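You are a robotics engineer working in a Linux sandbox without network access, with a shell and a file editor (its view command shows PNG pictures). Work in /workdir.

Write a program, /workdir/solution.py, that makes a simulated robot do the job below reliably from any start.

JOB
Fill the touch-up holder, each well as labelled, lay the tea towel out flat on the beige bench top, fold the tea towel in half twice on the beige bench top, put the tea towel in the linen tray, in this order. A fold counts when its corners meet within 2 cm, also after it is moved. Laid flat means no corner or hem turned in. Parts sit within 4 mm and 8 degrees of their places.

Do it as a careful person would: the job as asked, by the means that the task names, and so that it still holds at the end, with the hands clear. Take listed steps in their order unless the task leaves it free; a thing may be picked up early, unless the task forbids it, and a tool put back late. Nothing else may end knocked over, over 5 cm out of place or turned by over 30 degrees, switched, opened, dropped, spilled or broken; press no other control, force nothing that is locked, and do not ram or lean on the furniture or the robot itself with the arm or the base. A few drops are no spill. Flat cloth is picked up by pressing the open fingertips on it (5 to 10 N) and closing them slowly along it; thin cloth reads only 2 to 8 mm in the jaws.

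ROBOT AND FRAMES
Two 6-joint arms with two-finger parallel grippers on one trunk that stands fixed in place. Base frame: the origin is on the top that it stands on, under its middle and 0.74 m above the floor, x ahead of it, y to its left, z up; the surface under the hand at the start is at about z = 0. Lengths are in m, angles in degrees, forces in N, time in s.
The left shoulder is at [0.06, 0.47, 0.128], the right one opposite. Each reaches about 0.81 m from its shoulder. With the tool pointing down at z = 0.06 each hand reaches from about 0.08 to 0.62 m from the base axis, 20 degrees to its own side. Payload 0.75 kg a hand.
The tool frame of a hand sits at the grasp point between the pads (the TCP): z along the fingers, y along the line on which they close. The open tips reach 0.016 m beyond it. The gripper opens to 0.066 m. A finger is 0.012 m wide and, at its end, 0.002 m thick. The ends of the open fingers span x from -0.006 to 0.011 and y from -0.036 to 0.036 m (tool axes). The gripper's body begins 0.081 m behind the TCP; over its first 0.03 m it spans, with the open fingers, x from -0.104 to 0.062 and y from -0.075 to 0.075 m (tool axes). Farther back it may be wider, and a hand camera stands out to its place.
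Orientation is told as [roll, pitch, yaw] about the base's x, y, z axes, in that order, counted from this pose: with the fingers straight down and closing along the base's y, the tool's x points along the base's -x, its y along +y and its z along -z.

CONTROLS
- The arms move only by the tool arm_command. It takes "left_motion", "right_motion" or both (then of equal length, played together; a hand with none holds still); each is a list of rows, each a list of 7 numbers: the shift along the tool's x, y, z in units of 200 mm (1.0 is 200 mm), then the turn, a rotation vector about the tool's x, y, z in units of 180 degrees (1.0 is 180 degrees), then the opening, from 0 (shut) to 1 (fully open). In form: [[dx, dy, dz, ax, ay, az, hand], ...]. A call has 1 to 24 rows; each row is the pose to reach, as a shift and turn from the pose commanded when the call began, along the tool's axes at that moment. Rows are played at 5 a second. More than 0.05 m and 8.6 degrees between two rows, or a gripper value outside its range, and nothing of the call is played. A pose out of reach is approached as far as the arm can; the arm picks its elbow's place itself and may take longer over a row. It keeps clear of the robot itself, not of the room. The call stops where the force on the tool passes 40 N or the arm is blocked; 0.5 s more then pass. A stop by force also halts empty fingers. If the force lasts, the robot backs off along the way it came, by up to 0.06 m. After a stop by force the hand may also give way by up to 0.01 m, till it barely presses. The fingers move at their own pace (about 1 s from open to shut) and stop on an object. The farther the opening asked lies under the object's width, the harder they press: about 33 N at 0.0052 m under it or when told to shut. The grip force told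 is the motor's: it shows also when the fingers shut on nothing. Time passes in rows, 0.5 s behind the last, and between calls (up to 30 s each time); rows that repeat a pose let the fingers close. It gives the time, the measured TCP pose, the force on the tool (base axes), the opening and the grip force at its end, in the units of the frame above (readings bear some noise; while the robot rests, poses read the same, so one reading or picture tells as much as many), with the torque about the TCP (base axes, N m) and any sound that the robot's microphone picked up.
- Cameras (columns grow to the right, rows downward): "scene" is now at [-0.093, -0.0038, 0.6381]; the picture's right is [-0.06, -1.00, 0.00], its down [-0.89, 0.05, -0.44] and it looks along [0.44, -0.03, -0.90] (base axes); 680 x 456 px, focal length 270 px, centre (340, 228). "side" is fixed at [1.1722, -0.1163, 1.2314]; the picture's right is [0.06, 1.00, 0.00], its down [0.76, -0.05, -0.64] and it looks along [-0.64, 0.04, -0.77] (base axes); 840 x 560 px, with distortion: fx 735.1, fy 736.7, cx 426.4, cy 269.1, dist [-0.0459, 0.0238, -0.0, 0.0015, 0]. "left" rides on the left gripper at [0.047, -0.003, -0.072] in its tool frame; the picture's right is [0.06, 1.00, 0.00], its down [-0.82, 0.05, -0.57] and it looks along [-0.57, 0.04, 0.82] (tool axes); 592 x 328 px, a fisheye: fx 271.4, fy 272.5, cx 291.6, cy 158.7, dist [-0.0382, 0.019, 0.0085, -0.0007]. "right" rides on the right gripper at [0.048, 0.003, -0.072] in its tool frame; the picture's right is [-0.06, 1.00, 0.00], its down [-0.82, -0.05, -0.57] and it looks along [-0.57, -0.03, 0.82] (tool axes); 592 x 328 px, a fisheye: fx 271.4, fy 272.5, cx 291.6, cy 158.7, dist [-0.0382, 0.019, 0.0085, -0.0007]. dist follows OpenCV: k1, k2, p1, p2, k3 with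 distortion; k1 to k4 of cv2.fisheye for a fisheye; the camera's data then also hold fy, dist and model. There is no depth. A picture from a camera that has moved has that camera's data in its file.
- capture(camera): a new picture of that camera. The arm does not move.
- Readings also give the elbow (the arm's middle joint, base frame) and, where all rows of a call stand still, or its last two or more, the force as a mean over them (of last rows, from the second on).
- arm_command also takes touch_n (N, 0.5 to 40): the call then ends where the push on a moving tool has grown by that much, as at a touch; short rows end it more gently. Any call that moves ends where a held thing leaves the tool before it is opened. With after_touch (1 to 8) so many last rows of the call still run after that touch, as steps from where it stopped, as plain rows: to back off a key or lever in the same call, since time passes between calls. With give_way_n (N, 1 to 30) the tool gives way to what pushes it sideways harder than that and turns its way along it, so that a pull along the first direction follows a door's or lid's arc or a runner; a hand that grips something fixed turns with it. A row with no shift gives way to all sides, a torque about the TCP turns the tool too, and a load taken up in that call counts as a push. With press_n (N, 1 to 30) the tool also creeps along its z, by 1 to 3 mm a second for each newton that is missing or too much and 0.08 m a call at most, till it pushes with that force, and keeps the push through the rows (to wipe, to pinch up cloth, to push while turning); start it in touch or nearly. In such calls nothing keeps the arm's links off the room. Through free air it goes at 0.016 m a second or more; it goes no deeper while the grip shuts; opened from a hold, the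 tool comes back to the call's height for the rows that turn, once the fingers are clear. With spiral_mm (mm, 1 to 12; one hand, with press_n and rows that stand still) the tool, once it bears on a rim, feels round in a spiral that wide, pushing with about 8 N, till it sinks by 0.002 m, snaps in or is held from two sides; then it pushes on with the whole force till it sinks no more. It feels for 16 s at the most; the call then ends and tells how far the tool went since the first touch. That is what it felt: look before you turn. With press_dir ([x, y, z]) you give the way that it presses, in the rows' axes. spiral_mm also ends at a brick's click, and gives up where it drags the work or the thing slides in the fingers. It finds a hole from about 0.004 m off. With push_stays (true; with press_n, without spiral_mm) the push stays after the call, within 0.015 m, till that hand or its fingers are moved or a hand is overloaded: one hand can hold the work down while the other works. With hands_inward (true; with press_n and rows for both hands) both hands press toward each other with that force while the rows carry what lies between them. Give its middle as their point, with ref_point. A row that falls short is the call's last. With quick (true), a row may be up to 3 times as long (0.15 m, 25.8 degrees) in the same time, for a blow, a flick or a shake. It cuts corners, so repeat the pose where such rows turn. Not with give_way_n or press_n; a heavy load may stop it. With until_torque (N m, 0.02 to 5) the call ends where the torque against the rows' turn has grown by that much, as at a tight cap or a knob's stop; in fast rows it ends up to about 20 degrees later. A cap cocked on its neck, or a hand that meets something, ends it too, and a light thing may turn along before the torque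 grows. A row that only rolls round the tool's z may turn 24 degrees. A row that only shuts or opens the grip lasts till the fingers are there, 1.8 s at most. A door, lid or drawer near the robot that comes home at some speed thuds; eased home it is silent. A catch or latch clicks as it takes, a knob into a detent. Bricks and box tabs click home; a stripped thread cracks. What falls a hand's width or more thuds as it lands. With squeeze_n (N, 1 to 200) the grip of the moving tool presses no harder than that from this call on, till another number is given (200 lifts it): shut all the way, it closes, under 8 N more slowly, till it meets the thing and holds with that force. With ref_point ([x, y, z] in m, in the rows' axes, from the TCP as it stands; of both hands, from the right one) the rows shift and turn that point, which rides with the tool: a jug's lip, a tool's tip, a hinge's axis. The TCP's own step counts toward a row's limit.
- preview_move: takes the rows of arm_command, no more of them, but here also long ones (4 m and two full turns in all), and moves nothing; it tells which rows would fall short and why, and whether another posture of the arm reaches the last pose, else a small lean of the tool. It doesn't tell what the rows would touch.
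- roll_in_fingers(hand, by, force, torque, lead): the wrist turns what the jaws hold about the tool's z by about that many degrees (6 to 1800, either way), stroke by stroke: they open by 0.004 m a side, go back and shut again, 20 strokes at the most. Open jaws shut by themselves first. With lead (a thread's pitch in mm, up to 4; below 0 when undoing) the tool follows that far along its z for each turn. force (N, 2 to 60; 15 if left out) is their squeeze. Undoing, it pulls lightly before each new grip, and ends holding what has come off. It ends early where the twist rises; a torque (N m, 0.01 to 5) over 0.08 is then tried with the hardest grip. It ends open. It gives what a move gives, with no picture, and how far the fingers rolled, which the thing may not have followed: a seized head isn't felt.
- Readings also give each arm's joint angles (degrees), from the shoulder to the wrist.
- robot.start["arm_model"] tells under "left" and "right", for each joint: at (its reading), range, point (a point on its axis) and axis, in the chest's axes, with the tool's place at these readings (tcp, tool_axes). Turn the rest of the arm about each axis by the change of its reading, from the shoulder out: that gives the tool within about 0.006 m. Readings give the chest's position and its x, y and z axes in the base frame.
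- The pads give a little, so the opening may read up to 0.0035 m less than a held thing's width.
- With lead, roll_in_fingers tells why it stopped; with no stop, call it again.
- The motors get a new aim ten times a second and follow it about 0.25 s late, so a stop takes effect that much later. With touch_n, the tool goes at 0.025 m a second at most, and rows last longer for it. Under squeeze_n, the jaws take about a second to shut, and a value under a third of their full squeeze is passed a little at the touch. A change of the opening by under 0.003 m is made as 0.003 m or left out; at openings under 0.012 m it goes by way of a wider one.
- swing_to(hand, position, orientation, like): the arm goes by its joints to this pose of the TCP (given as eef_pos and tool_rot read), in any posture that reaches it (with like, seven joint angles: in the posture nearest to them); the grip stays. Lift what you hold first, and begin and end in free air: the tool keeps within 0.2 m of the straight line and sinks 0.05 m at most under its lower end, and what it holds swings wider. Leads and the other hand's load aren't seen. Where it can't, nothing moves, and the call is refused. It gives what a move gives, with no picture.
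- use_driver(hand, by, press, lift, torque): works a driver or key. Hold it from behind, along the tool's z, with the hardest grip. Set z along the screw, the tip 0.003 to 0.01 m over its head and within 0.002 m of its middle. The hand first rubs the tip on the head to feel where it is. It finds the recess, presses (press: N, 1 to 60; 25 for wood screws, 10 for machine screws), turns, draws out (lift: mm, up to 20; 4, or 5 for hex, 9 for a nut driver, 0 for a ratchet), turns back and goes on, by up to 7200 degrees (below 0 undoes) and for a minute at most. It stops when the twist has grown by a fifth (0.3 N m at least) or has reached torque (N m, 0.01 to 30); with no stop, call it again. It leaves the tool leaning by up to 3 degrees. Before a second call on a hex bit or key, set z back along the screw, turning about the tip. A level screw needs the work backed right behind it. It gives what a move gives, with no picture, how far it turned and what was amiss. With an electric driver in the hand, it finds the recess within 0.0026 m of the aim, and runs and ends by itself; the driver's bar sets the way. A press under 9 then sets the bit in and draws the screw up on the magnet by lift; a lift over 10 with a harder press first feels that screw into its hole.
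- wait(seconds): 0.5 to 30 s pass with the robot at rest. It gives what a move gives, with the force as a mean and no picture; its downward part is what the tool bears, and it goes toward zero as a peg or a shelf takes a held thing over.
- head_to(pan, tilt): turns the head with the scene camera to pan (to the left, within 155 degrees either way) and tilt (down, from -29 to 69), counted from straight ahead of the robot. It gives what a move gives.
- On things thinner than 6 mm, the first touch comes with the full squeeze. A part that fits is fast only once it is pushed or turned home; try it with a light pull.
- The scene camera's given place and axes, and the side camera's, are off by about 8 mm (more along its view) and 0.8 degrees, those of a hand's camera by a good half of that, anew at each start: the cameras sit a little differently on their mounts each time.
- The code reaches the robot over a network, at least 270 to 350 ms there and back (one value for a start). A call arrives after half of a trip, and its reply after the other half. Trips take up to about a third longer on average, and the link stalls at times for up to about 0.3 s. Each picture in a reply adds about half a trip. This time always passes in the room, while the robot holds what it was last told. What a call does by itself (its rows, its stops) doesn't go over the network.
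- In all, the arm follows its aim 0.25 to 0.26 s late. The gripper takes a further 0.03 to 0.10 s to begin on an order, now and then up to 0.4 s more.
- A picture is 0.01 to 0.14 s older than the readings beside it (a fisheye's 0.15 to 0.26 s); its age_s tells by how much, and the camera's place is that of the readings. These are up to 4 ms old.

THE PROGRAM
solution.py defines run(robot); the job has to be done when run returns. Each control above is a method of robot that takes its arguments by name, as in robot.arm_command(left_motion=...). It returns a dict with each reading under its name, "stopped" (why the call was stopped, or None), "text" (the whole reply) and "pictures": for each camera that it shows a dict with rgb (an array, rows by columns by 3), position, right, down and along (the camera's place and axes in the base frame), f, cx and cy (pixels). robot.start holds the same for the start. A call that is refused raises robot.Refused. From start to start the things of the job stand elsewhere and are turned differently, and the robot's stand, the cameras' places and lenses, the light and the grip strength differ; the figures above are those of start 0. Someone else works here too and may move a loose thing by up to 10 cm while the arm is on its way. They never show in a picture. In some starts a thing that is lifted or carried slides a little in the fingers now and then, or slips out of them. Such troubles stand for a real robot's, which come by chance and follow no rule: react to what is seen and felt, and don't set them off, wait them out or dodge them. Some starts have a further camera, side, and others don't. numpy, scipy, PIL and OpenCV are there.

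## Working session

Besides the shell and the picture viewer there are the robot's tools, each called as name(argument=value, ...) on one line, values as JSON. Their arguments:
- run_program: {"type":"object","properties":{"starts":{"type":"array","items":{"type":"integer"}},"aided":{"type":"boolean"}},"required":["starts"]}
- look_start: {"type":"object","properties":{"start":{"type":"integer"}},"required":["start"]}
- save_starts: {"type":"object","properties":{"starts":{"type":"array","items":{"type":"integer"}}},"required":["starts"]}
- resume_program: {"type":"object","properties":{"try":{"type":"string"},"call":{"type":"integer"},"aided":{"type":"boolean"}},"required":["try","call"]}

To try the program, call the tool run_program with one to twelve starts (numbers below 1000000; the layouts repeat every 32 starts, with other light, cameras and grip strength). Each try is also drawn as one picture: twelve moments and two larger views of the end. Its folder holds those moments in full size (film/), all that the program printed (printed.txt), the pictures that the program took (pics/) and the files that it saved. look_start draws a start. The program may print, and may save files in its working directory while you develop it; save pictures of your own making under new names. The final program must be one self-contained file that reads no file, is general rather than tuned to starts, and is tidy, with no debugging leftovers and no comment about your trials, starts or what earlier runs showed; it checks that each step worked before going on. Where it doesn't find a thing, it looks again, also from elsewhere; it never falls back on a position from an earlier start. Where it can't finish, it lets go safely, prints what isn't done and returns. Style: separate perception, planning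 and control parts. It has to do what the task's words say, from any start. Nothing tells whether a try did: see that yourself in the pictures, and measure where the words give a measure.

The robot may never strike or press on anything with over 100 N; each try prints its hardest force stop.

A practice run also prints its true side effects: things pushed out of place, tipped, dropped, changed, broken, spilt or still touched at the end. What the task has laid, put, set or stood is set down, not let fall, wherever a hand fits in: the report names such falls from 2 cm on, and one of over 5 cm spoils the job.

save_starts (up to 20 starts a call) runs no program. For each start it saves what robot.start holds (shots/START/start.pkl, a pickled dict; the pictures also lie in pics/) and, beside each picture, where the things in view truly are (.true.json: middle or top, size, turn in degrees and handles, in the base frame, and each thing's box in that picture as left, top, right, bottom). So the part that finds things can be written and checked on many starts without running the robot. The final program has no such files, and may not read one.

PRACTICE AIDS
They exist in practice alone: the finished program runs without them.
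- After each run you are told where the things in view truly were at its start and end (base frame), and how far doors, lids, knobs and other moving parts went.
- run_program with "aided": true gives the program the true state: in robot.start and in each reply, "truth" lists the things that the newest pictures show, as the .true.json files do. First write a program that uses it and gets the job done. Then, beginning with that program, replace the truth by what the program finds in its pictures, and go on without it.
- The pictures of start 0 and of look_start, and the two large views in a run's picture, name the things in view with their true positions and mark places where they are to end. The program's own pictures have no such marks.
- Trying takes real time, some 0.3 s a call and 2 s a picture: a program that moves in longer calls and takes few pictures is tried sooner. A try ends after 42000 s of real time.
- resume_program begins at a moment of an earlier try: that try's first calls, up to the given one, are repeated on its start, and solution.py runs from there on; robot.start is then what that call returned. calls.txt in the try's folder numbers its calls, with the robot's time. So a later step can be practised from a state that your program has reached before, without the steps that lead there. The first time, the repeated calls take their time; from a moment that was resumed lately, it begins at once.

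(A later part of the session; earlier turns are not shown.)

```bash
cd /workdir; cat src/21_see_holder.py src/22_see_containers.py
```

```text
# ======================================================================================
# Perception: the holder
# ======================================================================================

Kind = namedtuple("Kind", "name radius height bottle colour hue_tolerance light")

# In the order of the holder's wells, row by row; each well's label has its container's colour.
KINDS = [
    Kind("cleaner bottle", 0.0200, 0.105, True, (70, 138, 76), 0.075, (0.35, 1.4)),
    Kind("swab tube", 0.0135, 0.085, False, (70, 98, 142), 0.085, (0.40, 1.4)),
    Kind("cavity paint pot", 0.0180, 0.060, False, (220, 210, 180), 0.024, (0.50, 1.3)),
    Kind("primer pot", 0.0160, 0.060, False, (138, 134, 121), 0.028, (0.45, 1.2)),
    Kind("thinner bottle", 0.0145, 0.080, True, (112, 72, 46), 0.050, (0.35, 1.3)),
    Kind("polish jar", 0.0190, 0.055, False, (212, 170, 54), 0.070, (0.35, 1.3)),
    Kind("grease pot", 0.0125, 0.055, False, (172, 62, 50), 0.075, (0.35, 1.3)),
    Kind("brush tube", 0.0115, 0.085, False, (208, 114, 48), 0.065, (0.45, 1.3)),
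    Kind("sanding paste pot", 0.0170, 0.056, False, (122, 70, 140), 0.090, (0.35, 1.3)),
]
HOLDER_HALF = np.array([0.094, 0.090])
HOLDER_TOP = 0.032
WELL_FLOOR = 0.006
WELL_PLAY = 0.0007
LABEL_HALF = np.array([0.00575, 0.0253])
WELLS = {kind: np.array([-0.005 + 0.061 * (i // 3 - 1), 0.060 * (i % 3 - 1)]) for i, kind in enumerate(KINDS)}
LABELS = {kind: well + [0.029, 0.0] for kind, well in WELLS.items()}


def holder_parts(holder):
    return [placed(holder, box(HOLDER_HALF[0] * np.array([-1, 1]), HOLDER_HALF[1] * np.array([-1, 1]),
                               (0.0, HOLDER_TOP)))]


def holder_look(xy):
    """The colours of the holder's top and of the bench round it, at places in the holder's frame."""
    look = np.where((np.abs(xy) < HOLDER_HALF).all(-1)[..., None], 62.0, BENCH_COLOUR)
    for kind in KINDS:
        look[length(xy - WELLS[kind]) < kind.radius] = 18.0
        look[(np.abs(xy - LABELS[kind]) < LABEL_HALF).all(-1)] = 0.75 * np.array(kind.colour) + 30
    return look.astype(np.float32)


def holder_features(colours):
    light = colours.mean(axis=-1)
    r, g, b = np.moveaxis(colours / (light[..., None] + 60), -1, 0)
    return np.stack([np.tanh((light - 90) / 25), 0.8 * np.tanh((light - 38) / 14),
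                     2.5 * (r - g), 2.5 * (b - g)], axis=-1).astype(np.float32)


def search_holder(view, centre, reach, yaws, cell):
    """The holder's rough pose within reach of a place, and how well the picture bears it out."""
    stamp = Chart.around((0, 0), 0.145, cell)
    chart = Chart.around(centre, reach + 0.145, cell)
    colours, seen = chart.draw(view, view.colour, HOLDER_TOP)
    features, seen = holder_features(colours), seen.astype(np.float32)
    best = (-np.inf, None)
    for yaw in yaws:
        local = stamp.places @ about_z(yaw)[:2, :2]
        inside = (np.abs(local) < HOLDER_HALF + 0.022).all(-1)
        look = holder_features(cv2.GaussianBlur(holder_look(local), (0, 0), 0.5))
        mean = look[inside].mean(axis=0)
        weights = (look - mean) * inside[..., None]
        agreement = cv2.matchTemplate((features - mean) * seen[..., None], weights, cv2.TM_CCORR)
        possible = cv2.matchTemplate(seen, (weights ** 2).sum(axis=-1), cv2.TM_CCORR)
        score = agreement / (possible + 0.15 * (weights ** 2).sum())
        index = np.unravel_index(score.argmax(), score.shape)
        if score[index] > best[0]:
            best = (score[index], flat_pose(chart.low + cell * np.array(index) - stamp.low, yaw))
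    return best[1], best[0]


def holder_edges(eye):
    """Edge points on the holder's top, with the directions in which it gets brighter there."""
    points, brighter = [], []
    for kind in KINDS:
        rim = direction(np.arange(24) * np.pi / 12)
        points.append(WELLS[kind] + rim * (kind.radius + WELL_PLAY))
        brighter.append(rim)
    frames = [(LABELS[kind], LABEL_HALF, -1.0, (8, 2)) for kind in KINDS] + [(np.zeros(2), HOLDER_HALF, 1.0, (24, 24))]
    for centre, half, sign, counts in frames:
        for axis, side in itertools.product((0, 1), (-1, 1)):
            if sign > 0 and side * eye[axis] > half[axis] - 0.005:
                continue
            out = side * np.eye(2)[axis]
            along = np.linspace(-0.85, 0.85, counts[axis] + 2)[1:-1, None] * half * np.eye(2)[1 - axis]
            points.append(centre + out * half + along)
            brighter.append(np.tile(sign * out, (len(along), 1)))
    return at(np.vstack(points), HOLDER_TOP), at(np.vstack(brighter), 0.0)


def camera_against_holder(view, holder, spread, reaches, share=0.7):
    """The camera's pose in the holder's frame from the holder's edges, or None if too few of them fit.

    spread says how far the view's pose may be off: three shifts and three turns about the holder.
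    """
    camera = relative(holder, view.pose)
    points, brighter = holder_edges(camera.p)
    along = np.cross(UP, brighter)
    shown = view.sees(view.project(placed(holder, points)))
    pivot = points[shown].mean(axis=0) if shown.any() else HOLDER_TOP * UP

    def edges(error):
        pose = pivoted(camera, pivot, error)
        uv, ahead, out = (view.pixels((p - pose.p) @ pose.R)
                          for p in (points, points + 0.001 * along, points + 0.001 * brighter))
        normals = left_of(unit(ahead - uv))
        return uv, normals * np.sign((normals * (out - uv)).sum(1))[:, None]

    error, fits = fit_edges(view, np.sqrt(view.colour.max(axis=2)), edges, spread, reaches, 0.35)
    hold = np.linalg.eigvalsh(brighter[fits, :2].T @ brighter[fits, :2])[0]
    log('  holder fit', (error[:3] * 1000).round(1), np.degrees(error[3:]).round(2), 'fits', fits.sum(), 'of', shown.sum(), 'hold %.1f' % hold)  # dev
    DEV['edges'] = (edges(error)[0], fits)  # dev
    return pivoted(camera, pivot, error) if hold > 5 and fits.sum() > share * shown.sum() else None


def holder_seen_from(view, camera):
    """The holder's pose on the bench, given the view's camera in the holder's frame."""
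    R = view.pose.R @ camera.R.T
    top = view.pose.p + R @ (HOLDER_TOP * UP - camera.p)
    return flat_pose(view.on_level(view.project(top), HOLDER_TOP), heading(R[:, 0]))


Sighting = namedtuple("Sighting", "kinematics read joints mount camera")
JOINT_SPREAD = np.radians([1.0, 1.0, 1.0, 2.5, 1.5, 1.5])
MOUNT_SPREAD = np.array([0.0006] * 3 + [0.007] * 3)


def solve_calibration(sightings, holder):
    """The holder's pose, and each arm's joint errors and camera mount, that best explain the sightings."""
    mounts = {sighting.kinematics: sighting.mount for sighting in sightings}
    top = HOLDER_TOP * UP

    def unpack(x):
        pose = flat_pose(holder.p[:2] + 0.1 * x[:2], heading(holder.R[:, 0]) + 0.3 * x[2])
        return pose, {kinematics: (own[:6] * JOINT_SPREAD, pivoted(mount, FINGERTIP, own[6:] * MOUNT_SPREAD))
                      for (kinematics, mount), own in zip(mounts.items(), x[3:].reshape(-1, 12))}

    def misses(x):
        pose, arms = unpack(x)
        parts = [x]
        for kinematics, read, joints, _, seen in sightings:
            errors, mount = arms[kinematics]
            camera = relative(pose, compose(kinematics.shifted(read, joints, errors), mount))
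            coarse = (length(seen.p) / 0.25) ** 2
            miss = np.append(((top - camera.p) @ camera.R - (top - seen.p) @ seen.R) / [0.0005, 0.0005, 0.001],
                             turn_between(camera.R, seen.R) / 0.004) / coarse
            parts.append(miss / (1 + (miss / 3) ** 2) ** 0.25)
        return np.concatenate(parts)

    x = least_squares(misses, np.zeros(3 + 12 * len(mounts))).x
    log('  calibration', len(sightings), 'rms', np.sqrt((misses(x)[len(x):].reshape(-1, 6) ** 2).mean(1)).round(1))  # dev
    return unpack(x)


# ======================================================================================
# Perception: the containers; a container's pose is that of the middle of its bottom
# ======================================================================================

BAND = 1


def profile(kind):
    """Radius and height of the circles between a container's sections; section BAND is its white band."""
    radius, height = kind.radius, kind.height
    cap = 0.58 * radius if kind.bottle else radius - 0.0002
    return [(radius - 0.0005, 0.0), (radius, height - 0.048), (radius, height - 0.025),
            (radius - 0.0003, height - 0.024), (cap, height - 0.016), (cap, height - 0.0017)]


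def container_parts(kind, pose):
    rings = [placed(pose, ring(radius, z, 24)) for radius, z in profile(kind)]
    return [np.vstack(pair) for pair in zip(rings, rings[1:])]


def middle_of(kind, pose):
    return placed(pose, 0.5 * kind.height * UP)


def lying_pose(kind, middle, toward):
    """A container on its side, its cap pointing along the heading toward."""
    R = about_z(toward) @ about_y(np.pi / 2)
    return Pose(at(middle, kind.radius) - 0.5 * kind.height * R[:, 2], R)


def is_white(kind):
    return min(kind.colour) > 160


def coloured_like(view, kind):
    """An image of how well each pixel fits the container's colour; the towel's blue is more cyan."""
    blue, violet = blue_tint(view.colour)
    return likeness(view.colour, kind.colour, kind.hue_tolerance, *kind.light) * ((blue < 0.06) | (violet > 0.51))


def coloured_area(view, kind, pose):
    """A mask of where the container's own colour would show."""
    parts = container_parts(kind, pose)
    eye = relative(pose, view.pose).p[2]
    heights = np.array([z for _, z in profile(kind)])
    mask = np.zeros(view.blocked.shape, np.float32)
    for i in np.argsort(-np.maximum(heights[:-1] - eye, eye - heights[1:])):
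        mask[view.outline_of(parts[i]) > 0] = i != BAND or is_white(kind)
    return mask


def edge_pixels(view, points, onward):
    """Pixel positions of edge points, and the normals to the left of the edges' way."""
    uv = view.project(points)
    return uv, left_of(unit(view.project(onward) - uv))


def container_edges(view, kind, pose):
    """Points, in its own frame, round the container's coloured area, and for each a point further on."""
    eye = relative(pose, view.pose).p
    circles = profile(kind)
    points, onward = [], []
    for radius, z in circles[:3] + circles[3:4] * kind.bottle + circles[-1:]:
        points.append(ring(radius, z, 40))
        onward.append(points[-1] @ about_z(0.02))
    for (r0, z0), (r1, z1) in zip(circles, circles[1:]):
        if abs(r0 - r1) < 0.001 < z1 - z0 and length(eye[:2]) > 1.2 * r0:
            for side in (-1, 1):
                out = direction(heading(eye) + side * np.arccos(r0 / length(eye[:2])))
                z = np.arange(z0 + 0.002, z1 - 0.001, 0.003)
                points.append(at(np.tile(min(r0, r1) * out, (len(z), 1)), z))
                onward.append(points[-1] + 0.0005 * UP)
    points, onward = np.vstack(points), np.vstack(onward)
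    uv, normals = edge_pixels(view, placed(pose, points), placed(pose, onward))
    mask = coloured_area(view, kind, pose)
    drop = view.sample(mask, uv - 1.5 * normals) - view.sample(mask, uv + 1.5 * normals)
    keep = np.abs(drop) > 0.7
    return points[keep], (points + np.sign(drop)[:, None] * (onward - points))[keep]


def outline_scores(view, fit, kind, pose, turns, shifts, pivot):
    """How well the colour image fit bears out the container at each turn about a pivot and each shift."""
    points, onward = container_edges(view, kind, pose)
    if len(points) < 12:
        return np.zeros((len(turns), len(shifts)))
    reach = max(1.6, 0.002 * view.focal[0] / length(middle_of(kind, pose) - view.pose.p))
    smooth = cv2.GaussianBlur(fit, (0, 0), 0.3 * reach)
    scores = []
    for vector in turns:
        turned = pivoted(pose, pivot, np.append(np.zeros(3), vector))
        _, normals = edge_pixels(view, placed(turned, points), placed(turned, onward))
        uv = view.project(placed(turned, points) + shifts[:, None])
        inside, outside = uv - reach * normals, uv + reach * normals
        seen = view.sees(inside)
        contrast = view.sample(smooth, inside) * (1.25 - view.sample(smooth, outside)) / 1.25
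        scores.append((contrast * seen).sum(axis=1) / (0.7 * seen.sum(axis=1) + 0.3 * len(points)))
    return np.array(scores)


def search_near(view, fit, kind, pose, reach, step):
    """The best place for the container within reach along the bench, and its score."""
    shifts = at(Chart.around((0, 0), reach, step).places.reshape(-1, 2), 0.0)
    scores = outline_scores(view, fit, kind, pose, np.zeros((1, 3)), shifts, pose.p)[0]
    return Pose(pose.p + shifts[scores.argmax()], pose.R), scores.max()


def fit_container(view, kind, pose, axes, pivot, spread):
    """The pose that lines the container's outline up with the picture, and the share of it that fits.

    spread says how far the pose may be off: three shifts along the given axes, three turns about them.
    """
    points, onward = container_edges(view, kind, pose)
    if len(points) < 12:
        return pose, 0.0

    def moved(x):
        return pivoted(pose, pivot, np.append(axes @ x[:3], axes @ x[3:]))

    def edges(x):
        return edge_pixels(view, placed(moved(x), points), placed(moved(x), onward))

    x, fits = fit_edges(view, np.sqrt(view.colour), edges, spread, (2.5, 1.5, 1.0, 1.0), 0.25)
    DEV['edges'] = (edges(x)[0], fits)  # dev
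    return moved(x), fits.sum() / max(view.sees(edges(x)[0]).sum(), 0.4 * len(points))


def colour_seeds(view, fit, kind, free):
    """Pixels in the middle of the best patches of the container's colour over free parts of the bench."""
    rows, cols = np.mgrid[:fit.shape[0]:2, :fit.shape[1]:2]
    uv = np.stack([cols, rows], -1)
    spots = view.on_level(uv, 0.6 * kind.height)
    size = kind.radius * view.focal[0] / np.median(length(spots - view.pose.p)[free(spots)], axis=None)
    fit = fit * (view.blocked == 0)
    patch = (cv2.GaussianBlur(fit, (0, 0), 0.6 * size) - cv2.GaussianBlur(fit, (0, 0), 2.0 * size))[rows, cols]
    patch *= free(spots)
    peaks = (patch == ndimage.maximum_filter(patch, int(size) + 1)) & (patch > 0.1)
    return uv[peaks][np.argsort(-patch[peaks])[:6]]


def find_container(view, kind, free):
    """The pose of a container that stands on the free part of the bench, and its score; or None and 0."""
    fit = coloured_like(view, kind)
    best = (None, 0.0)
    for seed in colour_seeds(view, fit, kind, free):
        for z in np.arange(kind.height - 0.008, 0.0, -0.03):
            pose, _ = search_near(view, fit, kind, flat_pose(view.on_level(seed, z)), 0.018, 0.003)
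            pose, score = search_near(view, fit, kind, pose, 0.004, 0.001)
            if score > best[1] and free(pose.p):
                best = (pose, score)
    return best


def refine_standing(view, kind, pose):
    return fit_container(view, kind, pose, np.eye(3), pose.p, [0.003, 0.003, 0.001, 0.003, 0.003, 1e-6])


def find_held(view, kind, tool, held):
    """The container's pose in the tool frame, starting from where it last was; None if it does not show."""
    def fitted(pose):
        return fit_container(view, kind, pose, tool.R, tool.p, [0.002, 0.0007, 0.003, 0.008, 0.04, 1e-6])

    expected = compose(tool, held)
    turns = np.radians(np.arange(-30, 31, 3))[:, None] * tool.R[:, 1]
    shifts = box(np.arange(-0.008, 0.0081, 0.001), [0.0], np.arange(-0.012, 0.0301, 0.002)) @ tool.R.T
    scores = outline_scores(view, coloured_like(view, kind), kind, expected, turns, shifts, tool.p)
    i, j = np.unravel_index((scores - 2 * length(shifts) - 0.2 * length(turns)[:, None]).argmax(), scores.shape)
    slid, slid_share = fitted(pivoted(expected, tool.p, np.append(shifts[j], turns[i])))
    pose, share = fitted(expected)
    if slid_share > share + 0.03:
        pose, share = slid, slid_share
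    log('  held', kind.name, 'score %.2f share %.2f/%.2f' % (scores[i, j], share, slid_share), (relative(tool, pose).p * 1000).round(1), np.degrees(turn_between(held.R, relative(tool, pose).R)).round(1))  # dev
    fitted(pose); show_edges('held', view)  # dev
    return relative(tool, pose) if share > 0.5 else None
```

```bash
cd /workdir; cat src/30_plan.py src/40_control.py
```

```text
# ======================================================================================
# Planning: where to look from, and how to take and set the containers
# ======================================================================================

SAFE_HEIGHT = 0.17
CAMERA_PLACE = np.array([0.0475, 0.0, -0.072])
CLEAR_SIGHT = unit([-0.35, 0.0, 0.94])


def parking_pose(kinematics):
    return Pose(np.array([0.31, kinematics.shoulder[1] * 1.03, 0.25]), pointing_down(0.0))


def looking_at(point, R, distance):
    """The tool pose from which the hand camera sees a point ahead of the fingertips."""
    return Pose(point - R @ (CAMERA_PLACE + distance * CLEAR_SIGHT), R)


def calibration_poses(kinematics, point, count):
    """Tool poses in varied postures from which a point is seen from above, as near as the arm can get."""
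    def good(pose):
        sight = unit(placed(pose, CAMERA_PLACE) - point)
        return pose.p[2] > SAFE_HEIGHT and sight[2] > 0.56 and kinematics.margin(pose) > 0.05

    toward = kinematics.azimuth(point)
    poses = []
    for yaw, lean, aside in np.radians([(0, 0, 0), (60, 0, 0), (25, 25, 70), (0, -22, 0), (-25, 25, -70), (-60, 0, 0),
                                        (0, 33, 0), (-50, 38, 0), (-85, 48, 0), (-20, 35, -20), (20, 35, 15),
                                        (50, 38, 0), (85, 48, 0), (0, 28, 0)]):
        R = pointing_down(toward + yaw, lean, toward + aside)
        poses += itertools.islice(filter(good, (looking_at(point, R, far) for far in np.arange(0.24, 0.55, 0.01))), 1)
    return poses[:count]


def arc(kinematics, start, goal, pieces=6, roll_delay=1.0):
    """Poses from start to goal along which the joints and the height change evenly; the roll may lag or lead."""
    first, last = kinematics.inverse(start), kinematics.inverse(goal)
    powers = np.array([1, 1, 1, 1, 1, roll_delay])
    return [raised(kinematics.forward(first + t ** powers * (last - first)), start.p[2] + t * (goal.p[2] - start.p[2]))
            for t in np.linspace(0, 1, pieces + 1)[1:-1]] + [goal]


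def raised(pose, z):
    return Pose(at(pose.p, z), pose.R)


def skin(corners, spacing=0.008):
    """Points on the faces of a box-like solid with these eight corners."""
    grid = corners.reshape(2, 2, 2, 3)
    shares = [np.linspace(0, 1, int(length(np.diff(grid, axis=axis)).max() / spacing) + 2) for axis in range(3)]
    mesh = box(*shares)
    mesh = mesh[((mesh == 0) | (mesh == 1)).any(axis=1)]
    u, v, w = (np.stack([1 - share, share], axis=1) for share in mesh.T)
    return np.einsum("ni,nj,nk,ijkd->nd", u, v, w, grid)


@functools.lru_cache(maxsize=64)
def hand_skin(gap):
    return np.vstack([skin(part, 0.007) for part in finger_parts(gap)] + [skin(part, 0.014) for part in hand_parts()])


class Obstacles:
    """Upright columns and the holder, which a hand has to keep clear of."""

    def __init__(self, arms, holder, containers):
        self.holder = holder
        columns = [(0.0, 0.0, POST_RADIUS + 0.008, 1.0), (0.0, 0.0, 0.06, 0.04)]
        for kinematics in arms:
            columns += [(*kinematics.shoulder[:2], *size) for size in ((FOOT_RADIUS, 0.02), (0.08, 0.09), (0.06, 0.18))]
        for kind, pose in containers.items():
            if pose.R[2, 2] > 0.9:
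                columns += [(*pose.p[:2], radius, pose.p[2] + z + 0.002) for radius, z in profile(kind)[3::2]]
            else:
                along = placed(pose, np.linspace(0.1, 0.9, 5)[:, None] * kind.height * UP)
                columns += [(x, y, kind.radius + 0.003, z + kind.radius) for x, y, z in along]
        self.columns = np.array(columns)

    def clearance(self, points):
        """The least distance of the points from any obstacle; below zero where they are inside one."""
        def distance(aside, above):
            return np.hypot(np.maximum(aside, 0), np.maximum(above, 0)) + np.minimum(np.maximum(aside, above), 0)

        columns = self.columns[length(self.columns[:, :2] - points[:, :2].mean(axis=0)) < 0.32]
        gaps = distance(length(points[:, None, :2] - columns[:, :2]) - columns[:, 2], points[:, 2:] - columns[:, 3])
        local = (points - self.holder.p) @ self.holder.R
        from_holder = distance((np.abs(local[:, :2]) - HOLDER_HALF).max(axis=1), local[:, 2] - HOLDER_TOP + 0.008)
        return min(gaps.min(initial=1.0), from_holder.min())


Grasp = namedtuple("Grasp", "pose gap clearance cost")
PAD_MIDDLE = np.array([0.003, 0.0, 0.0])
ENOUGH_CLEARANCE = 0.012
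YAWS = np.radians(np.arange(-160, 161, 10))


def grip_height(kind):
    """As low as the well allows for a short container, and on the body for a bottle."""
    return max(0.047, kind.height - (0.042 if kind.bottle else 0.020))


def best_hand_pose(kinematics, obstacles, options, gap):
    """Of poses with their costs, the reachable one that leaves the hand the most room for its cost."""
    points = hand_skin(gap)
    best = None
    for pose, cost in sorted(options, key=lambda option: option[1]):
        if best and cost >= best.cost:
            break
        if min(kinematics.margin(pose), kinematics.margin(raised(pose, SAFE_HEIGHT + 0.015))) > 0.03:
            clearance = obstacles.clearance(placed(pose, points))
            cost += max(ENOUGH_CLEARANCE - clearance, 0.0)
            if best is None or cost < best.cost:
                best = Grasp(pose, gap, clearance, cost)
    return best


def tool_for(held, bottom, R):
    """The tool pose near orientation R that holds the container upright with its bottom at a point."""
    axis = R @ held.R[:, 2]
    upright = turn(unit(np.cross(axis, UP)) * np.arccos(np.clip(axis[2], -1, 1))) @ R
    return Pose(bottom - upright @ held.p, upright)


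def plan_setting(kinematics, obstacles, kind, held, bottom):
    """How to stand a held container at a point and let go of it."""
    azimuth = kinematics.azimuth(bottom)
    options = [(tool_for(held, bottom, pointing_down(azimuth + yaw)), 0.002 * abs(yaw)) for yaw in YAWS]
    return best_hand_pose(kinematics, obstacles, options, 2 * kind.radius + 0.009)


def plan_grasp(kinematics, obstacles, kind, container, seat):
    """How to take a standing container from above, with a lean that also suits its seat."""
    point = placed(container, grip_height(kind) * UP)
    azimuth = kinematics.azimuth(point)
    options = []
    for lean in np.radians([0, 10, -10, 20, -20]):
        poses = [Pose(point - R @ PAD_MIDDLE, R) for R in (pointing_down(azimuth + yaw, lean) for yaw in YAWS)]
        setting = plan_setting(kinematics, obstacles, kind, relative(poses[0], container), seat.p)
        if setting is not None:
            cost = 0.012 * abs(lean) + setting.cost
            options += [(pose, cost + 0.001 * abs(yaw)) for pose, yaw in zip(poses, YAWS)]
    return best_hand_pose(kinematics, obstacles, options, min(FULL_GAP, 2 * kind.radius + 0.016))


def plan_crossing(kinematics, obstacles, points, start, goal):
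    """A route up from start and across to above goal, as low as the points of the hand and its load allow."""
    def route_at(z, roll_delay):
        top = raised(start, max(z, start.p[2]))
        return [top] + arc(kinematics, top, raised(goal, z), 24, roll_delay)

    def room(route):
        return min(0.022, *(obstacles.clearance(placed(pose, points)) for pose in route))

    highest = max(0.22, goal.p[2])
    roll_delay = max((1.0, 4.0, 0.25), key=lambda delay: room(route_at(highest, delay)))
    best = room(route_at(highest, roll_delay))
    routes = (route_at(z, roll_delay) for z in np.append(np.arange(goal.p[2], highest, 0.01), highest))
    return next(route for route in routes if room(route) > best - 0.002)[::2]


# ======================================================================================
# Control: moving the arms and taking pictures
# ======================================================================================

ROW_TIME = 0.2
MAX_ROWS = 24
MAX_STEP = 0.045
MAX_TURN = np.radians(8.0)


class Trouble(Exception):
    """A step could not be done."""


class Arm:
    """One arm's latest readings and the pose that it was last told to take."""

    def __init__(self, side, reply):
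        self.side = side
        self.kinematics = Kinematics(side)
        self.note(reply)
        self.command, self.command_known = self.read, False
        self.told_gap = min(self.gap, FULL_GAP)
        self.mount = None

    def note(self, reply):
        def reading(name):
            return np.array(reply[self.side + "_" + name], float)

        R = Rotation.from_euler("xyz", reading("tool_rot"), degrees=True).as_matrix() @ FINGERS_DOWN
        self.read = Pose(reading("eef_pos"), R)
        self.angles = reading("joint angles")
        self.joints = self.kinematics.from_readings(self.angles)
        self.gap = float(reading("finger_gap"))
        self.force = reading("contact_force")

    @property
    def pose(self):
        """Where the tool truly is."""
        return self.kinematics.true_pose(self.read, self.joints)

    @property
    def aim(self):
        """Where the tool would truly be if it followed its command exactly."""
        return self.kinematics.true_pose(self.command, self.kinematics.inverse(self.command))

    def parts(self):
        return arm_parts(self.kinematics, self.joints + self.kinematics.joint_errors, self.gap)

    def rows(self, poses, gaps):
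        steps = [relative(self.command, pose) for pose in poses]
        return [[*(step.p / 0.2).tolist(), *(Rotation.from_matrix(step.R).as_rotvec() / np.pi).tolist(),
                 float(np.clip(gap / FULL_GAP, 0, 1))] for step, gap in zip(steps, gaps)]


def timed(routes, speed):
    """Poses, one a row, along routes of equally many corners that are to be travelled together."""
    def rows_needed(a, b):
        return max(length(b.p - a.p) / min(speed * ROW_TIME, MAX_STEP), length(turn_between(a.R, b.R)) / MAX_TURN)

    needs = np.max([[rows_needed(a, b) for a, b in zip(route, route[1:])] for route in routes], axis=0)
    reached = np.append(0.0, np.cumsum(needs + 1e-6))
    count = int(np.ceil(reached[-1]))
    places = np.interp(np.arange(1, count + 1) / count * reached[-1], reached, np.arange(len(reached)))
    legs = np.minimum(places.astype(int), len(needs) - 1)
    return [[blend(route[leg], route[leg + 1], place - leg) for leg, place in zip(legs, places)] for route in routes]


class Rig:
    """The robot's controls, in true poses."""

    def __init__(self, robot):
        self.robot = robot
        self.left, self.right = self.arms = [Arm(side, robot.start) for side in ("left", "right")]
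        self.head_camera = None
        self.bench_colours = {}
        DEV['robot'] = robot; DEV['rig'] = self  # dev

    def call(self, control, **arguments):
        DEV['calls'] += 1  # dev
        reply = getattr(self.robot, control)(**arguments)
        if "left_eef_pos" in reply:
            for arm in self.arms:
                arm.note(reply)
        DEV['t'] = reply.get('t', DEV['t']); DEV['reply'] = reply  # dev
        if reply.get('truth'): DEV.setdefault('truth', {}).update({t['name']: t for t in reply['truth']})  # dev
        if reply['stopped']: log('   stopped:', reply['stopped'])  # dev
        return reply

    def play(self, tracks, gaps, **options):
        """Plays each arm's poses (as read) with its openings; returns why it stopped early, if it did."""
        count = len(next(iter(tracks.values())))
        size = int(np.ceil(count / np.ceil(count / MAX_ROWS)))
        for first in range(0, count, size):
            part = slice(first, first + size)
            motions = {arm.side + "_motion": arm.rows(poses[part], gaps[arm][part]) for arm, poses in tracks.items()}
            reply = self.call("arm_command", **motions, **options)
            stopped = reply["stopped"] or next((key for key in reply if "out of reach" in key), None)
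            if stopped and not reply["stopped"]: log('   SHORT', stopped, reply[stopped])  # dev
            for arm, poses in tracks.items():
                arm.command, arm.told_gap = poses[part][-1], gaps[arm][part][-1]
                if stopped or "press_n" in options:
                    arm.command, arm.command_known = arm.read, False
            if stopped:
                return stopped
        return None

    def travel(self, routes, speed=0.22, gap=None, rest=0, **options):
        """Takes each arm through its true poses; rest rows at the end stand still."""
        tracks = timed([[arm.command] + [arm.kinematics.read_pose(pose) for pose in route]
                        for arm, route in routes.items()], speed)
        tracks = {arm: track + track[-1:] * rest for arm, track in zip(routes, tracks)}
        gaps = {arm: [arm.told_gap if gap is None else gap] * len(track) for arm, track in tracks.items()}
        return self.play(tracks, gaps, **options)

    def move(self, arm, *route, **options):
        return self.travel({arm: route}, **options)

    def shift(self, arm, offset, **options):
        """Moves the command by an offset in base axes."""
        aim = arm.aim
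        return self.move(arm, Pose(aim.p + offset, aim.R), **options)

    def home_in(self, arm, goal, **options):
        """Moves so that the tool itself comes to the goal, if it trails its command as it does now."""
        aim, pose = arm.aim, arm.pose
        return self.move(arm, Pose(goal.p + aim.p - pose.p, aim.R @ pose.R.T @ goal.R), **options)

    def grip(self, arms, gap, rows=1, **options):
        """Takes the fingers to a gap, evenly over some rows."""
        gaps = {arm: np.linspace(min(arm.gap, FULL_GAP), gap, rows + 1)[1:] for arm in arms}
        return self.play({arm: [arm.command] * rows for arm in arms}, gaps, **options)

    def swing(self, arm, pose):
        """Goes to a nearby pose by the joints, which also makes the command known again."""
        read = arm.kinematics.read_pose(pose)
        orientation = Rotation.from_matrix(read.R @ FINGERS_DOWN).as_euler("xyz", degrees=True)
        stopped = self.call("swing_to", hand=arm.side, position=read.p.tolist(), orientation=orientation.tolist(),
                            like=arm.angles.tolist())["stopped"]
        arm.command, arm.command_known = (arm.read, False) if stopped else (read, True)
        return stopped

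    def regain_command(self, arm):
        if not arm.command_known:
            self.swing(arm, arm.aim)

    def capture(self, camera):
        return View(self.call("capture", camera=camera)["pictures"][camera])

    def _balanced(self, view, camera):
        bench = bench_colour_in(view)
        if bench is not None:
            self.bench_colours[camera] = bench
        balance(view, self.bench_colours.get(camera, BENCH_COLOUR))
        DEV['view'] = view  # dev
        return view

    def look(self, arm):
        """A picture from an arm's hand camera, with the robot's own parts marked as in the way."""
        view = self.capture(arm.side)
        view.pose = compose(arm.pose, arm.mount or relative(arm.read, view.given))
        block(view, [placed(arm.pose, part) for part in finger_parts(arm.gap)], margin=4)
        block(view, self.other(arm).parts())
        return self._balanced(view, arm.side)

    def overview(self):
        """A picture from the head camera, with the arms marked as in the way."""
        view = self.capture("scene")
        view.pose = self.head_camera or view.given
        block(view, self.left.parts() + self.right.parts())
        return self._balanced(view, "scene")

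    def other(self, arm):
        return self.right if arm is self.left else self.left
```

```bash
cd /workdir; cat src/50_setup.py src/51_fill.py; cat exp/e5.py exp/resume.py build.py
```

```text
# ======================================================================================
# The job: getting the cameras and the arms to agree
# ======================================================================================

HEAD_TILT_DEGREES = 62.0


def park(rig, *arms):
    """Raises the hands and takes them to the sides, out of the head camera's way."""
    def route(arm):
        start = raised(arm.aim, max(arm.aim.p[2], SAFE_HEIGHT + 0.01))
        return [start] + arc(arm.kinematics, start, parking_pose(arm.kinematics))

    rig.travel({arm: route(arm) for arm in arms})
    for arm in arms:
        rig.regain_command(arm)


def holder_in_overview(view):
    holder, score = search_holder(view, (0.3, 0.15), 0.35, np.radians(np.arange(0, 360, 6)), 0.006)
    log('holder search', holder.p, np.degrees(heading(holder.R[:, 0])), score)  # dev
    camera = camera_against_holder(view, holder, [0.008] * 3 + [0.01, 0.01, 0.05], (3, 2, 1.5, 1))
    if camera is None:
        raise Trouble("the holder was not found")
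    return holder_seen_from(view, camera)


def measure_mount(rig, arm):
    view = rig.capture(arm.side)
    arm.mount = find_camera_mount(view, relative(arm.read, view.given), arm.gap)
    return arm.mount is not None


def calibrate(rig, holder):
    """Learns the errors of both arms from pictures of the holder; returns the holder's pose."""
    sightings = []
    for arm in rig.arms:
        poses = calibration_poses(arm.kinematics, at(holder.p, HOLDER_TOP), 7)
        for y in (0.2, 0.3, 0.1):
            rig.move(arm, Pose(np.array([0.28, -y * arm.kinematics.mirror, SAFE_HEIGHT]), pointing_down(0.0)),
                     gap=FULL_GAP)
            if measure_mount(rig, arm):
                break
        else:
            raise Trouble(f"the {arm.side} camera does not show the fingertips")
        mount = arm.mount
        for pose in poses:
            rig.move(arm, pose, rest=1)
            view = rig.look(arm)
            yaws = heading(holder.R[:, 0]) + np.radians(np.arange(-9, 10, 3))
            rough, score = search_holder(view, holder.p, 0.08, yaws, 0.003)
            log('sighting', arm.side, arm.pose.p, (rough.p - holder.p) * 1000, score)  # dev
            camera = camera_against_holder(view, rough, [0.01] * 3 + [0.05] * 3, (7, 5, 3, 2, 1.5))
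            show_edges('cal', view)  # dev
            if camera is not None:
                sightings.append(Sighting(arm.kinematics, arm.read, arm.joints, mount, camera))
                holder, solved = solve_calibration(sightings, holder)
                for each in rig.arms:
                    if each.kinematics in solved:
                        each.kinematics.joint_errors, each.mount = solved[each.kinematics]
        log(arm.side, 'joint errors', np.degrees(arm.kinematics.joint_errors), 'mount', arm.mount.p, 'holder', holder.p, np.degrees(heading(holder.R[:, 0])))  # dev
        park(rig, arm)
    return holder


def line_up_head(rig, view, holder):
    """Corrects the head camera's pose so that it sees the holder where the hands found it."""
    seen = holder_in_overview(view)
    camera = camera_against_holder(view, seen, [0.004, 0.004, 0.012] + [0.012] * 3, (2, 1.5, 1))
    if camera is not None:
        view.pose = rig.head_camera = compose(holder, camera)


def set_up(rig):
    for arm in rig.arms:
        rig.regain_command(arm)
    park(rig, *rig.arms)
    rig.call("head_to", pan=0.0, tilt=HEAD_TILT_DEGREES)
    holder = calibrate(rig, holder_in_overview(rig.overview()))
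    view = rig.overview()
    line_up_head(rig, view, holder)
    return holder, view


# ======================================================================================
# The job: filling the holder
# ======================================================================================

class Filling:
    """Puts the containers into their wells with the left hand."""

    def __init__(self, rig, holder, bench):
        self.rig, self.arm, self.kinematics = rig, rig.left, rig.left.kinematics
        self.holder, self.bench = holder, bench
        self.loose = {}
        self.seated = set()

    # What is where

    def seat(self, kind):
        return compose(self.holder, flat_pose(WELLS[kind], z=WELL_FLOOR))

    def obstacles(self, without=None):
        containers = {**self.loose, **{kind: self.seat(kind) for kind in self.seated}}
        containers.pop(without, None)
        return Obstacles([arm.kinematics for arm in self.rig.arms], self.holder, containers)

    def free(self, points):
        """Whether places are on the bench, beside the holder and the robot."""
        xy = points[..., :2]
        off_holder = (np.abs((xy - self.holder.p[:2]) @ self.holder.R[:2, :2]) > HOLDER_HALF).any(axis=-1)
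        off_robot = (length(xy) > 0.06) & (length(xy - self.kinematics.shoulder[:2]) > 0.10)
        return off_holder & off_robot & (xy < self.bench).all(axis=-1) & (xy > [-0.09, -0.26]).all(axis=-1)

    def hide_seated(self, view):
        block(view, [part for kind in self.seated for part in container_parts(kind, self.seat(kind))])

    def missing(self):
        return [kind for kind in KINDS if kind not in self.seated and kind not in self.loose]

    def survey(self):
        """Finds the holder and the containers anew with the head camera."""
        park(self.rig, self.arm)
        view = self.rig.overview()
        seen = holder_in_overview(view)
        if length(seen.p - self.holder.p) > 0.003 or length(turn_between(seen.R, self.holder.R)) > 0.02:
            self.holder = seen
        self.hide_seated(view)
        self.loose = {}
        for kind in self.missing():
            pose, score = find_container(view, kind, self.free)
            log('survey', kind.name, None if pose is None else pose.p, '%.2f' % score)  # dev
            if score > 0.35:
                self.loose[kind] = pose

    def update_near(self, view, point):
        """Notes the containers that a hand camera shows near a point; returns their kinds."""
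        def near(points):
            return self.free(points) & (length(points[..., :2] - point[:2]) < 0.14)

        self.hide_seated(view)
        found = set()
        for kind in set(KINDS) - self.seated:
            pose, score = find_container(view, kind, near)
            as_known = kind in self.loose and pose is not None and length(pose.p - self.loose[kind].p) < 0.015
            if score > (0.3 if as_known else 0.5):
                pose, share = refine_standing(view, kind, pose)
                log('  near', kind.name, pose.p, '%.2f %.2f' % (score, share), as_known)  # dev
                if share > (0.4 if as_known else 0.6):
                    self.loose[kind] = flat_pose(pose.p)
                    found.add(kind)
        return found

    def cross_to(self, goal, load=(), **options):
        points = np.vstack([hand_skin(max(self.arm.gap, options.get("gap", 0.0)))] + list(load))
        route = plan_crossing(self.kinematics, self.obstacles(), points, self.arm.pose, goal)
        if self.rig.move(self.arm, *route, rest=1, **options):
            raise Trouble("the arm was stopped on its way")

    # Taking a container

    def plan(self, kind):
        return plan_grasp(self.kinematics, self.obstacles(without=kind), kind, self.loose[kind], self.seat(kind))

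    def next_kind(self, failures):
        """The lowest container that the hand has room to take."""
        best = (-np.inf, None)
        for kind in sorted(self.loose, key=lambda kind: (failures[kind], kind.height)):
            grasp = self.plan(kind)
            room = grasp.clearance if grasp else -1.0
            if room > 0.007:
                return kind
            best = max(best, (room - 0.005 * failures[kind], kind))
        return best[1]

    def look_at(self, kind):
        """Looks at the container from above, and again while it is not where it was thought to be."""
        for _ in range(3):
            grasp, before = self.plan(kind), self.loose[kind]
            if grasp is None:
                raise Trouble(f"the {kind.name} is out of reach")
            self.cross_to(raised(grasp.pose, 0.16), gap=FULL_GAP)
            self.rig.regain_command(self.arm)
            if kind not in self.update_near(self.rig.look(self.arm), before.p):
                break
            if length(self.loose[kind].p - before.p) < 0.015:
                return
        raise Trouble(f"the {kind.name} is not where it was")

    def take(self, kind):
        """Grips the container; returns its pose in the tool frame."""
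        rig, arm = self.rig, self.arm
        self.look_at(kind)
        grasp = self.plan(kind)
        if grasp is None or grasp.clearance < 0.0:
            raise Trouble(f"there is no room to take the {kind.name}")
        log('TAKE', kind.name, grasp.pose.p, 'clearance %.3f' % grasp.clearance, np.degrees(turn_between(FINGERS_DOWN, grasp.pose.R)).round())  # dev
        over = raised(grasp.pose, kind.height + TIP_LENGTH + 0.012)
        rig.move(arm, raised(grasp.pose, max(arm.aim.p[2], over.p[2] + 0.025)), gap=grasp.gap)
        rig.move(arm, over, speed=0.1)
        view = rig.look(arm)
        known = self.loose[kind]
        container, score = search_near(view, coloured_like(view, kind), kind, known, 0.005, 0.001)
        container, share = refine_standing(view, kind, container)
        log('  over', (container.p - known.p) * 1000, '%.2f %.2f' % (score, share)); show_edges('over', view)  # dev
        if score < 0.25:
            raise Trouble(f"the {kind.name} is not where it was")
        goal = Pose(grasp.pose.p + at(container.p - known.p, 0.0), grasp.pose.R)
        rig.home_in(arm, raised(goal, over.p[2] - 0.008), speed=0.06)
        rig.home_in(arm, goal, touch_n=9)
        log('  at grasp', (arm.pose.p - goal.p) * 1000)  # dev
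        if arm.pose.p[2] > goal.p[2] + 0.006:
            raise Trouble(f"the fingers met something on the way to the {kind.name}")
        rig.grip([arm], 0.0, squeeze_n=200)
        held = relative(arm.pose, flat_pose(container.p))
        self.check_grip(kind)
        del self.loose[kind]
        return Pose(held.p * [1, 0, 1], held.R)

    def check_grip(self, kind):
        if not -0.005 < self.arm.gap - 2 * kind.radius < 0.003:
            raise Trouble(f"the {kind.name} is not in the fingers")

    # Setting it into its well

    def look_in_hand(self, kind, held):
        """A picture from the hand with the container in it, and the container's pose in the tool frame."""
        self.check_grip(kind)
        view = self.rig.look(self.arm)
        held = find_held(view, kind, self.arm.pose, held) or held
        block(view, container_parts(kind, compose(self.arm.pose, held)))
        self.hide_seated(view)
        return view, held

    def track_holder(self, view):
        """Corrects the holder's pose from a hand camera's picture; false if it is not about where it was."""
        camera = camera_against_holder(view, self.holder, [0.002, 0.002, 0.0007, 0.003, 0.003, 0.008],
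                                       (5, 3, 2, 1.5), share=0.55)
        show_edges('holder', view)  # dev
        if camera is not None:
            R = view.pose.R @ camera.R.T
            self.holder = Pose(view.pose.p - R @ camera.p, R)
        return camera is not None

    def carry_to_well(self, kind, held):
        """Brings the container over its well; returns its pose in the tool frame and the plan for setting it."""
        for _ in range(3):
            setting = plan_setting(self.kinematics, self.obstacles(), kind, held, self.seat(kind).p)
            if setting is None:
                raise Trouble(f"the well of the {kind.name} is out of reach")
            self.cross_to(raised(setting.pose, setting.pose.p[2] + 0.07), container_parts(kind, held))
            self.rig.regain_command(self.arm)
            view, held = self.look_in_hand(kind, held)
            if self.track_holder(view):
                return held, setting
            self.survey()
        raise Trouble("the holder is not where it was")

    def hover(self, kind, held, R, height):
        """The tool pose that holds the container over its well, its bottom at a height over the holder."""
        return tool_for(held, placed(self.holder, at(WELLS[kind], HOLDER_TOP + height)), R)

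    def offset(self, kind, held):
        """Where the container's bottom is from the middle of its well's mouth."""
        return relative(self.holder, compose(self.arm.pose, held)).p - at(WELLS[kind], HOLDER_TOP)

    def line_up(self, kind, held, R):
        """Brings the bottom to just over the well, in steps that all go down so that the joints trail alike."""
        rig, arm = self.rig, self.arm
        for attempt in range(4):
            rig.move(arm, self.hover(kind, held, R, 0.045), self.hover(kind, held, R, 0.022), speed=0.1, rest=1)
            if attempt == 0:
                view, held = self.look_in_hand(kind, held)
                if not self.track_holder(view):
                    raise Trouble("the holder is not where it was")
            for height in (0.015, 0.011, 0.008, 0.005, 0.003):
                rig.home_in(arm, self.hover(kind, held, R, height), speed=0.03)
                log('  line', (self.offset(kind, held) * 1000).round(1))  # dev
                if height < 0.006 and length(self.offset(kind, held)[:2]) < 0.0005 + 0.0002 * attempt:
                    return held
        return held

    def insert(self, kind, held, setting):
        rig, arm = self.rig, self.arm
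        bottom = WELL_FLOOR - HOLDER_TOP
        for attempt in range(4):
            held = self.line_up(kind, held, setting.pose.R)
            rig.home_in(arm, self.hover(kind, held, setting.pose.R, bottom - 0.004), touch_n=7)
            log('  down', (self.offset(kind, held) * 1000).round(1), arm.force)  # dev
            if attempt and self.offset(kind, held)[2] > -0.005:
                rig.grip([arm], 0.0, rows=2, press_n=6, spiral_mm=3, press_dir=(-UP @ arm.command.R).tolist())
                log('  spiral', (self.offset(kind, held) * 1000).round(1), arm.force)  # dev
            if bottom + 0.004 < self.offset(kind, held)[2] < -0.005:
                rig.home_in(arm, self.hover(kind, held, setting.pose.R, bottom - 0.004), touch_n=12)
                log('  on down', (self.offset(kind, held) * 1000).round(1), arm.force)  # dev
            self.check_grip(kind)
            if self.offset(kind, held)[2] < bottom + 0.008:
                return
            rig.shift(arm, 0.06 * UP, speed=0.08)
            rig.regain_command(arm)
        raise Trouble(f"the {kind.name} does not go into its well")

    def let_go(self, kind, gap):
        """Opens the fingers a little, rises and looks whether the container sits in its well."""
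        rig, arm = self.rig, self.arm
        rig.grip([arm], gap)
        rig.shift(arm, (self.seat(kind).p[2] + kind.height + 0.06 - arm.aim.p[2]) * UP, speed=0.1, rest=1)
        view = rig.look(arm)
        pose, score = search_near(view, coloured_like(view, kind), kind, self.seat(kind), 0.003, 0.001)
        pose, share = fit_container(view, kind, pose, np.eye(3), pose.p, [0.002, 0.002, 0.004, 0.01, 0.01, 1e-6])
        log('  seated', (relative(self.seat(kind), pose).p * 1000).round(1), '%.2f %.2f' % (score, share)); show_edges('seated', view)  # dev
        self.seated.add(kind)

    def put(self, kind):
        held = self.take(kind)
        self.rig.shift(self.arm, 0.045 * UP, speed=0.12, rest=1)
        _, held = self.look_in_hand(kind, held)
        held, setting = self.carry_to_well(kind, held)
        self.insert(kind, held, setting)
        self.let_go(kind, setting.gap)

    def run(self):
        failures = dict.fromkeys(KINDS, 0)
        self.survey()
        while self.loose and max(failures.values()) < 3:
            kind = self.next_kind(failures)
            try:
                self.put(kind)
            except Trouble as trouble:
                log('TROUBLE', trouble)  # dev
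                failures[kind] += 1
                if self.arm.told_gap == 0 and self.arm.gap > 0.01: raise  # dev
                self.survey()
        park(self.rig, self.arm)
exec(open('/workdir/exp/resume.py').read())
def run(robot):
    rig=Rig(robot)
    holder,view=set_up(rig); bench=find_bench(view); save_cal(rig,holder,bench); log('SETUP DONE',bench)
    f=Filling(rig,holder,bench); f.run(); save_cal(rig,f.holder,bench)
    rig.overview(); log('FILL DONE')
    for k in KINDS: 
        t=DEV['truth'][k.name]; log(k.name,((np.array(t['centre'])-DEV['truth']['touch-up holder']['centre']-at(WELLS[k],k.height/2-0.01))*1000).round(),t['tilt'])
def save_cal(rig,holder,bench):
    key=tuple(np.round(DEV['truth']['cleaner bottle']['centre'][:2],2)) if 'truth' in DEV else None
    pickle.dump(dict(arms=[(a.kinematics.joint_errors,tuple(a.mount)) for a in rig.arms],head=tuple(rig.head_camera),holder=tuple(holder),bench=bench),open('cal.pkl','wb'))
def load_cal(rig,path):
    d=pickle.load(open(path,'rb'))
    for a,(j,m) in zip(rig.arms,d['arms']): a.kinematics.joint_errors=j; a.mount=Pose(*m)
    rig.head_camera=Pose(*d['head']); return Pose(*d['holder']),d['bench']
import sys,glob,re
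mode=sys.argv[1] if len(sys.argv)>1 else 'dev'
txt=''.join(open(f).read() for f in sorted(glob.glob('/workdir/src/*.py')))
if mode=='release':
    txt=''.join(l for l in txt.splitlines(True) if not l.rstrip().endswith('# dev'))
    open('/workdir/solution.py','w').write(txt)
else:
    open('/workdir/dev/sol.py','w').write(txt)
    if mode!='lib':
        if len(sys.argv)>2: txt+='\n\n'+open(sys.argv[2]).read()
        open('/workdir/solution.py','w').write(txt)
compile(txt,'solution.py','exec')
print('built',mode,len(txt.splitlines()),'lines')
```

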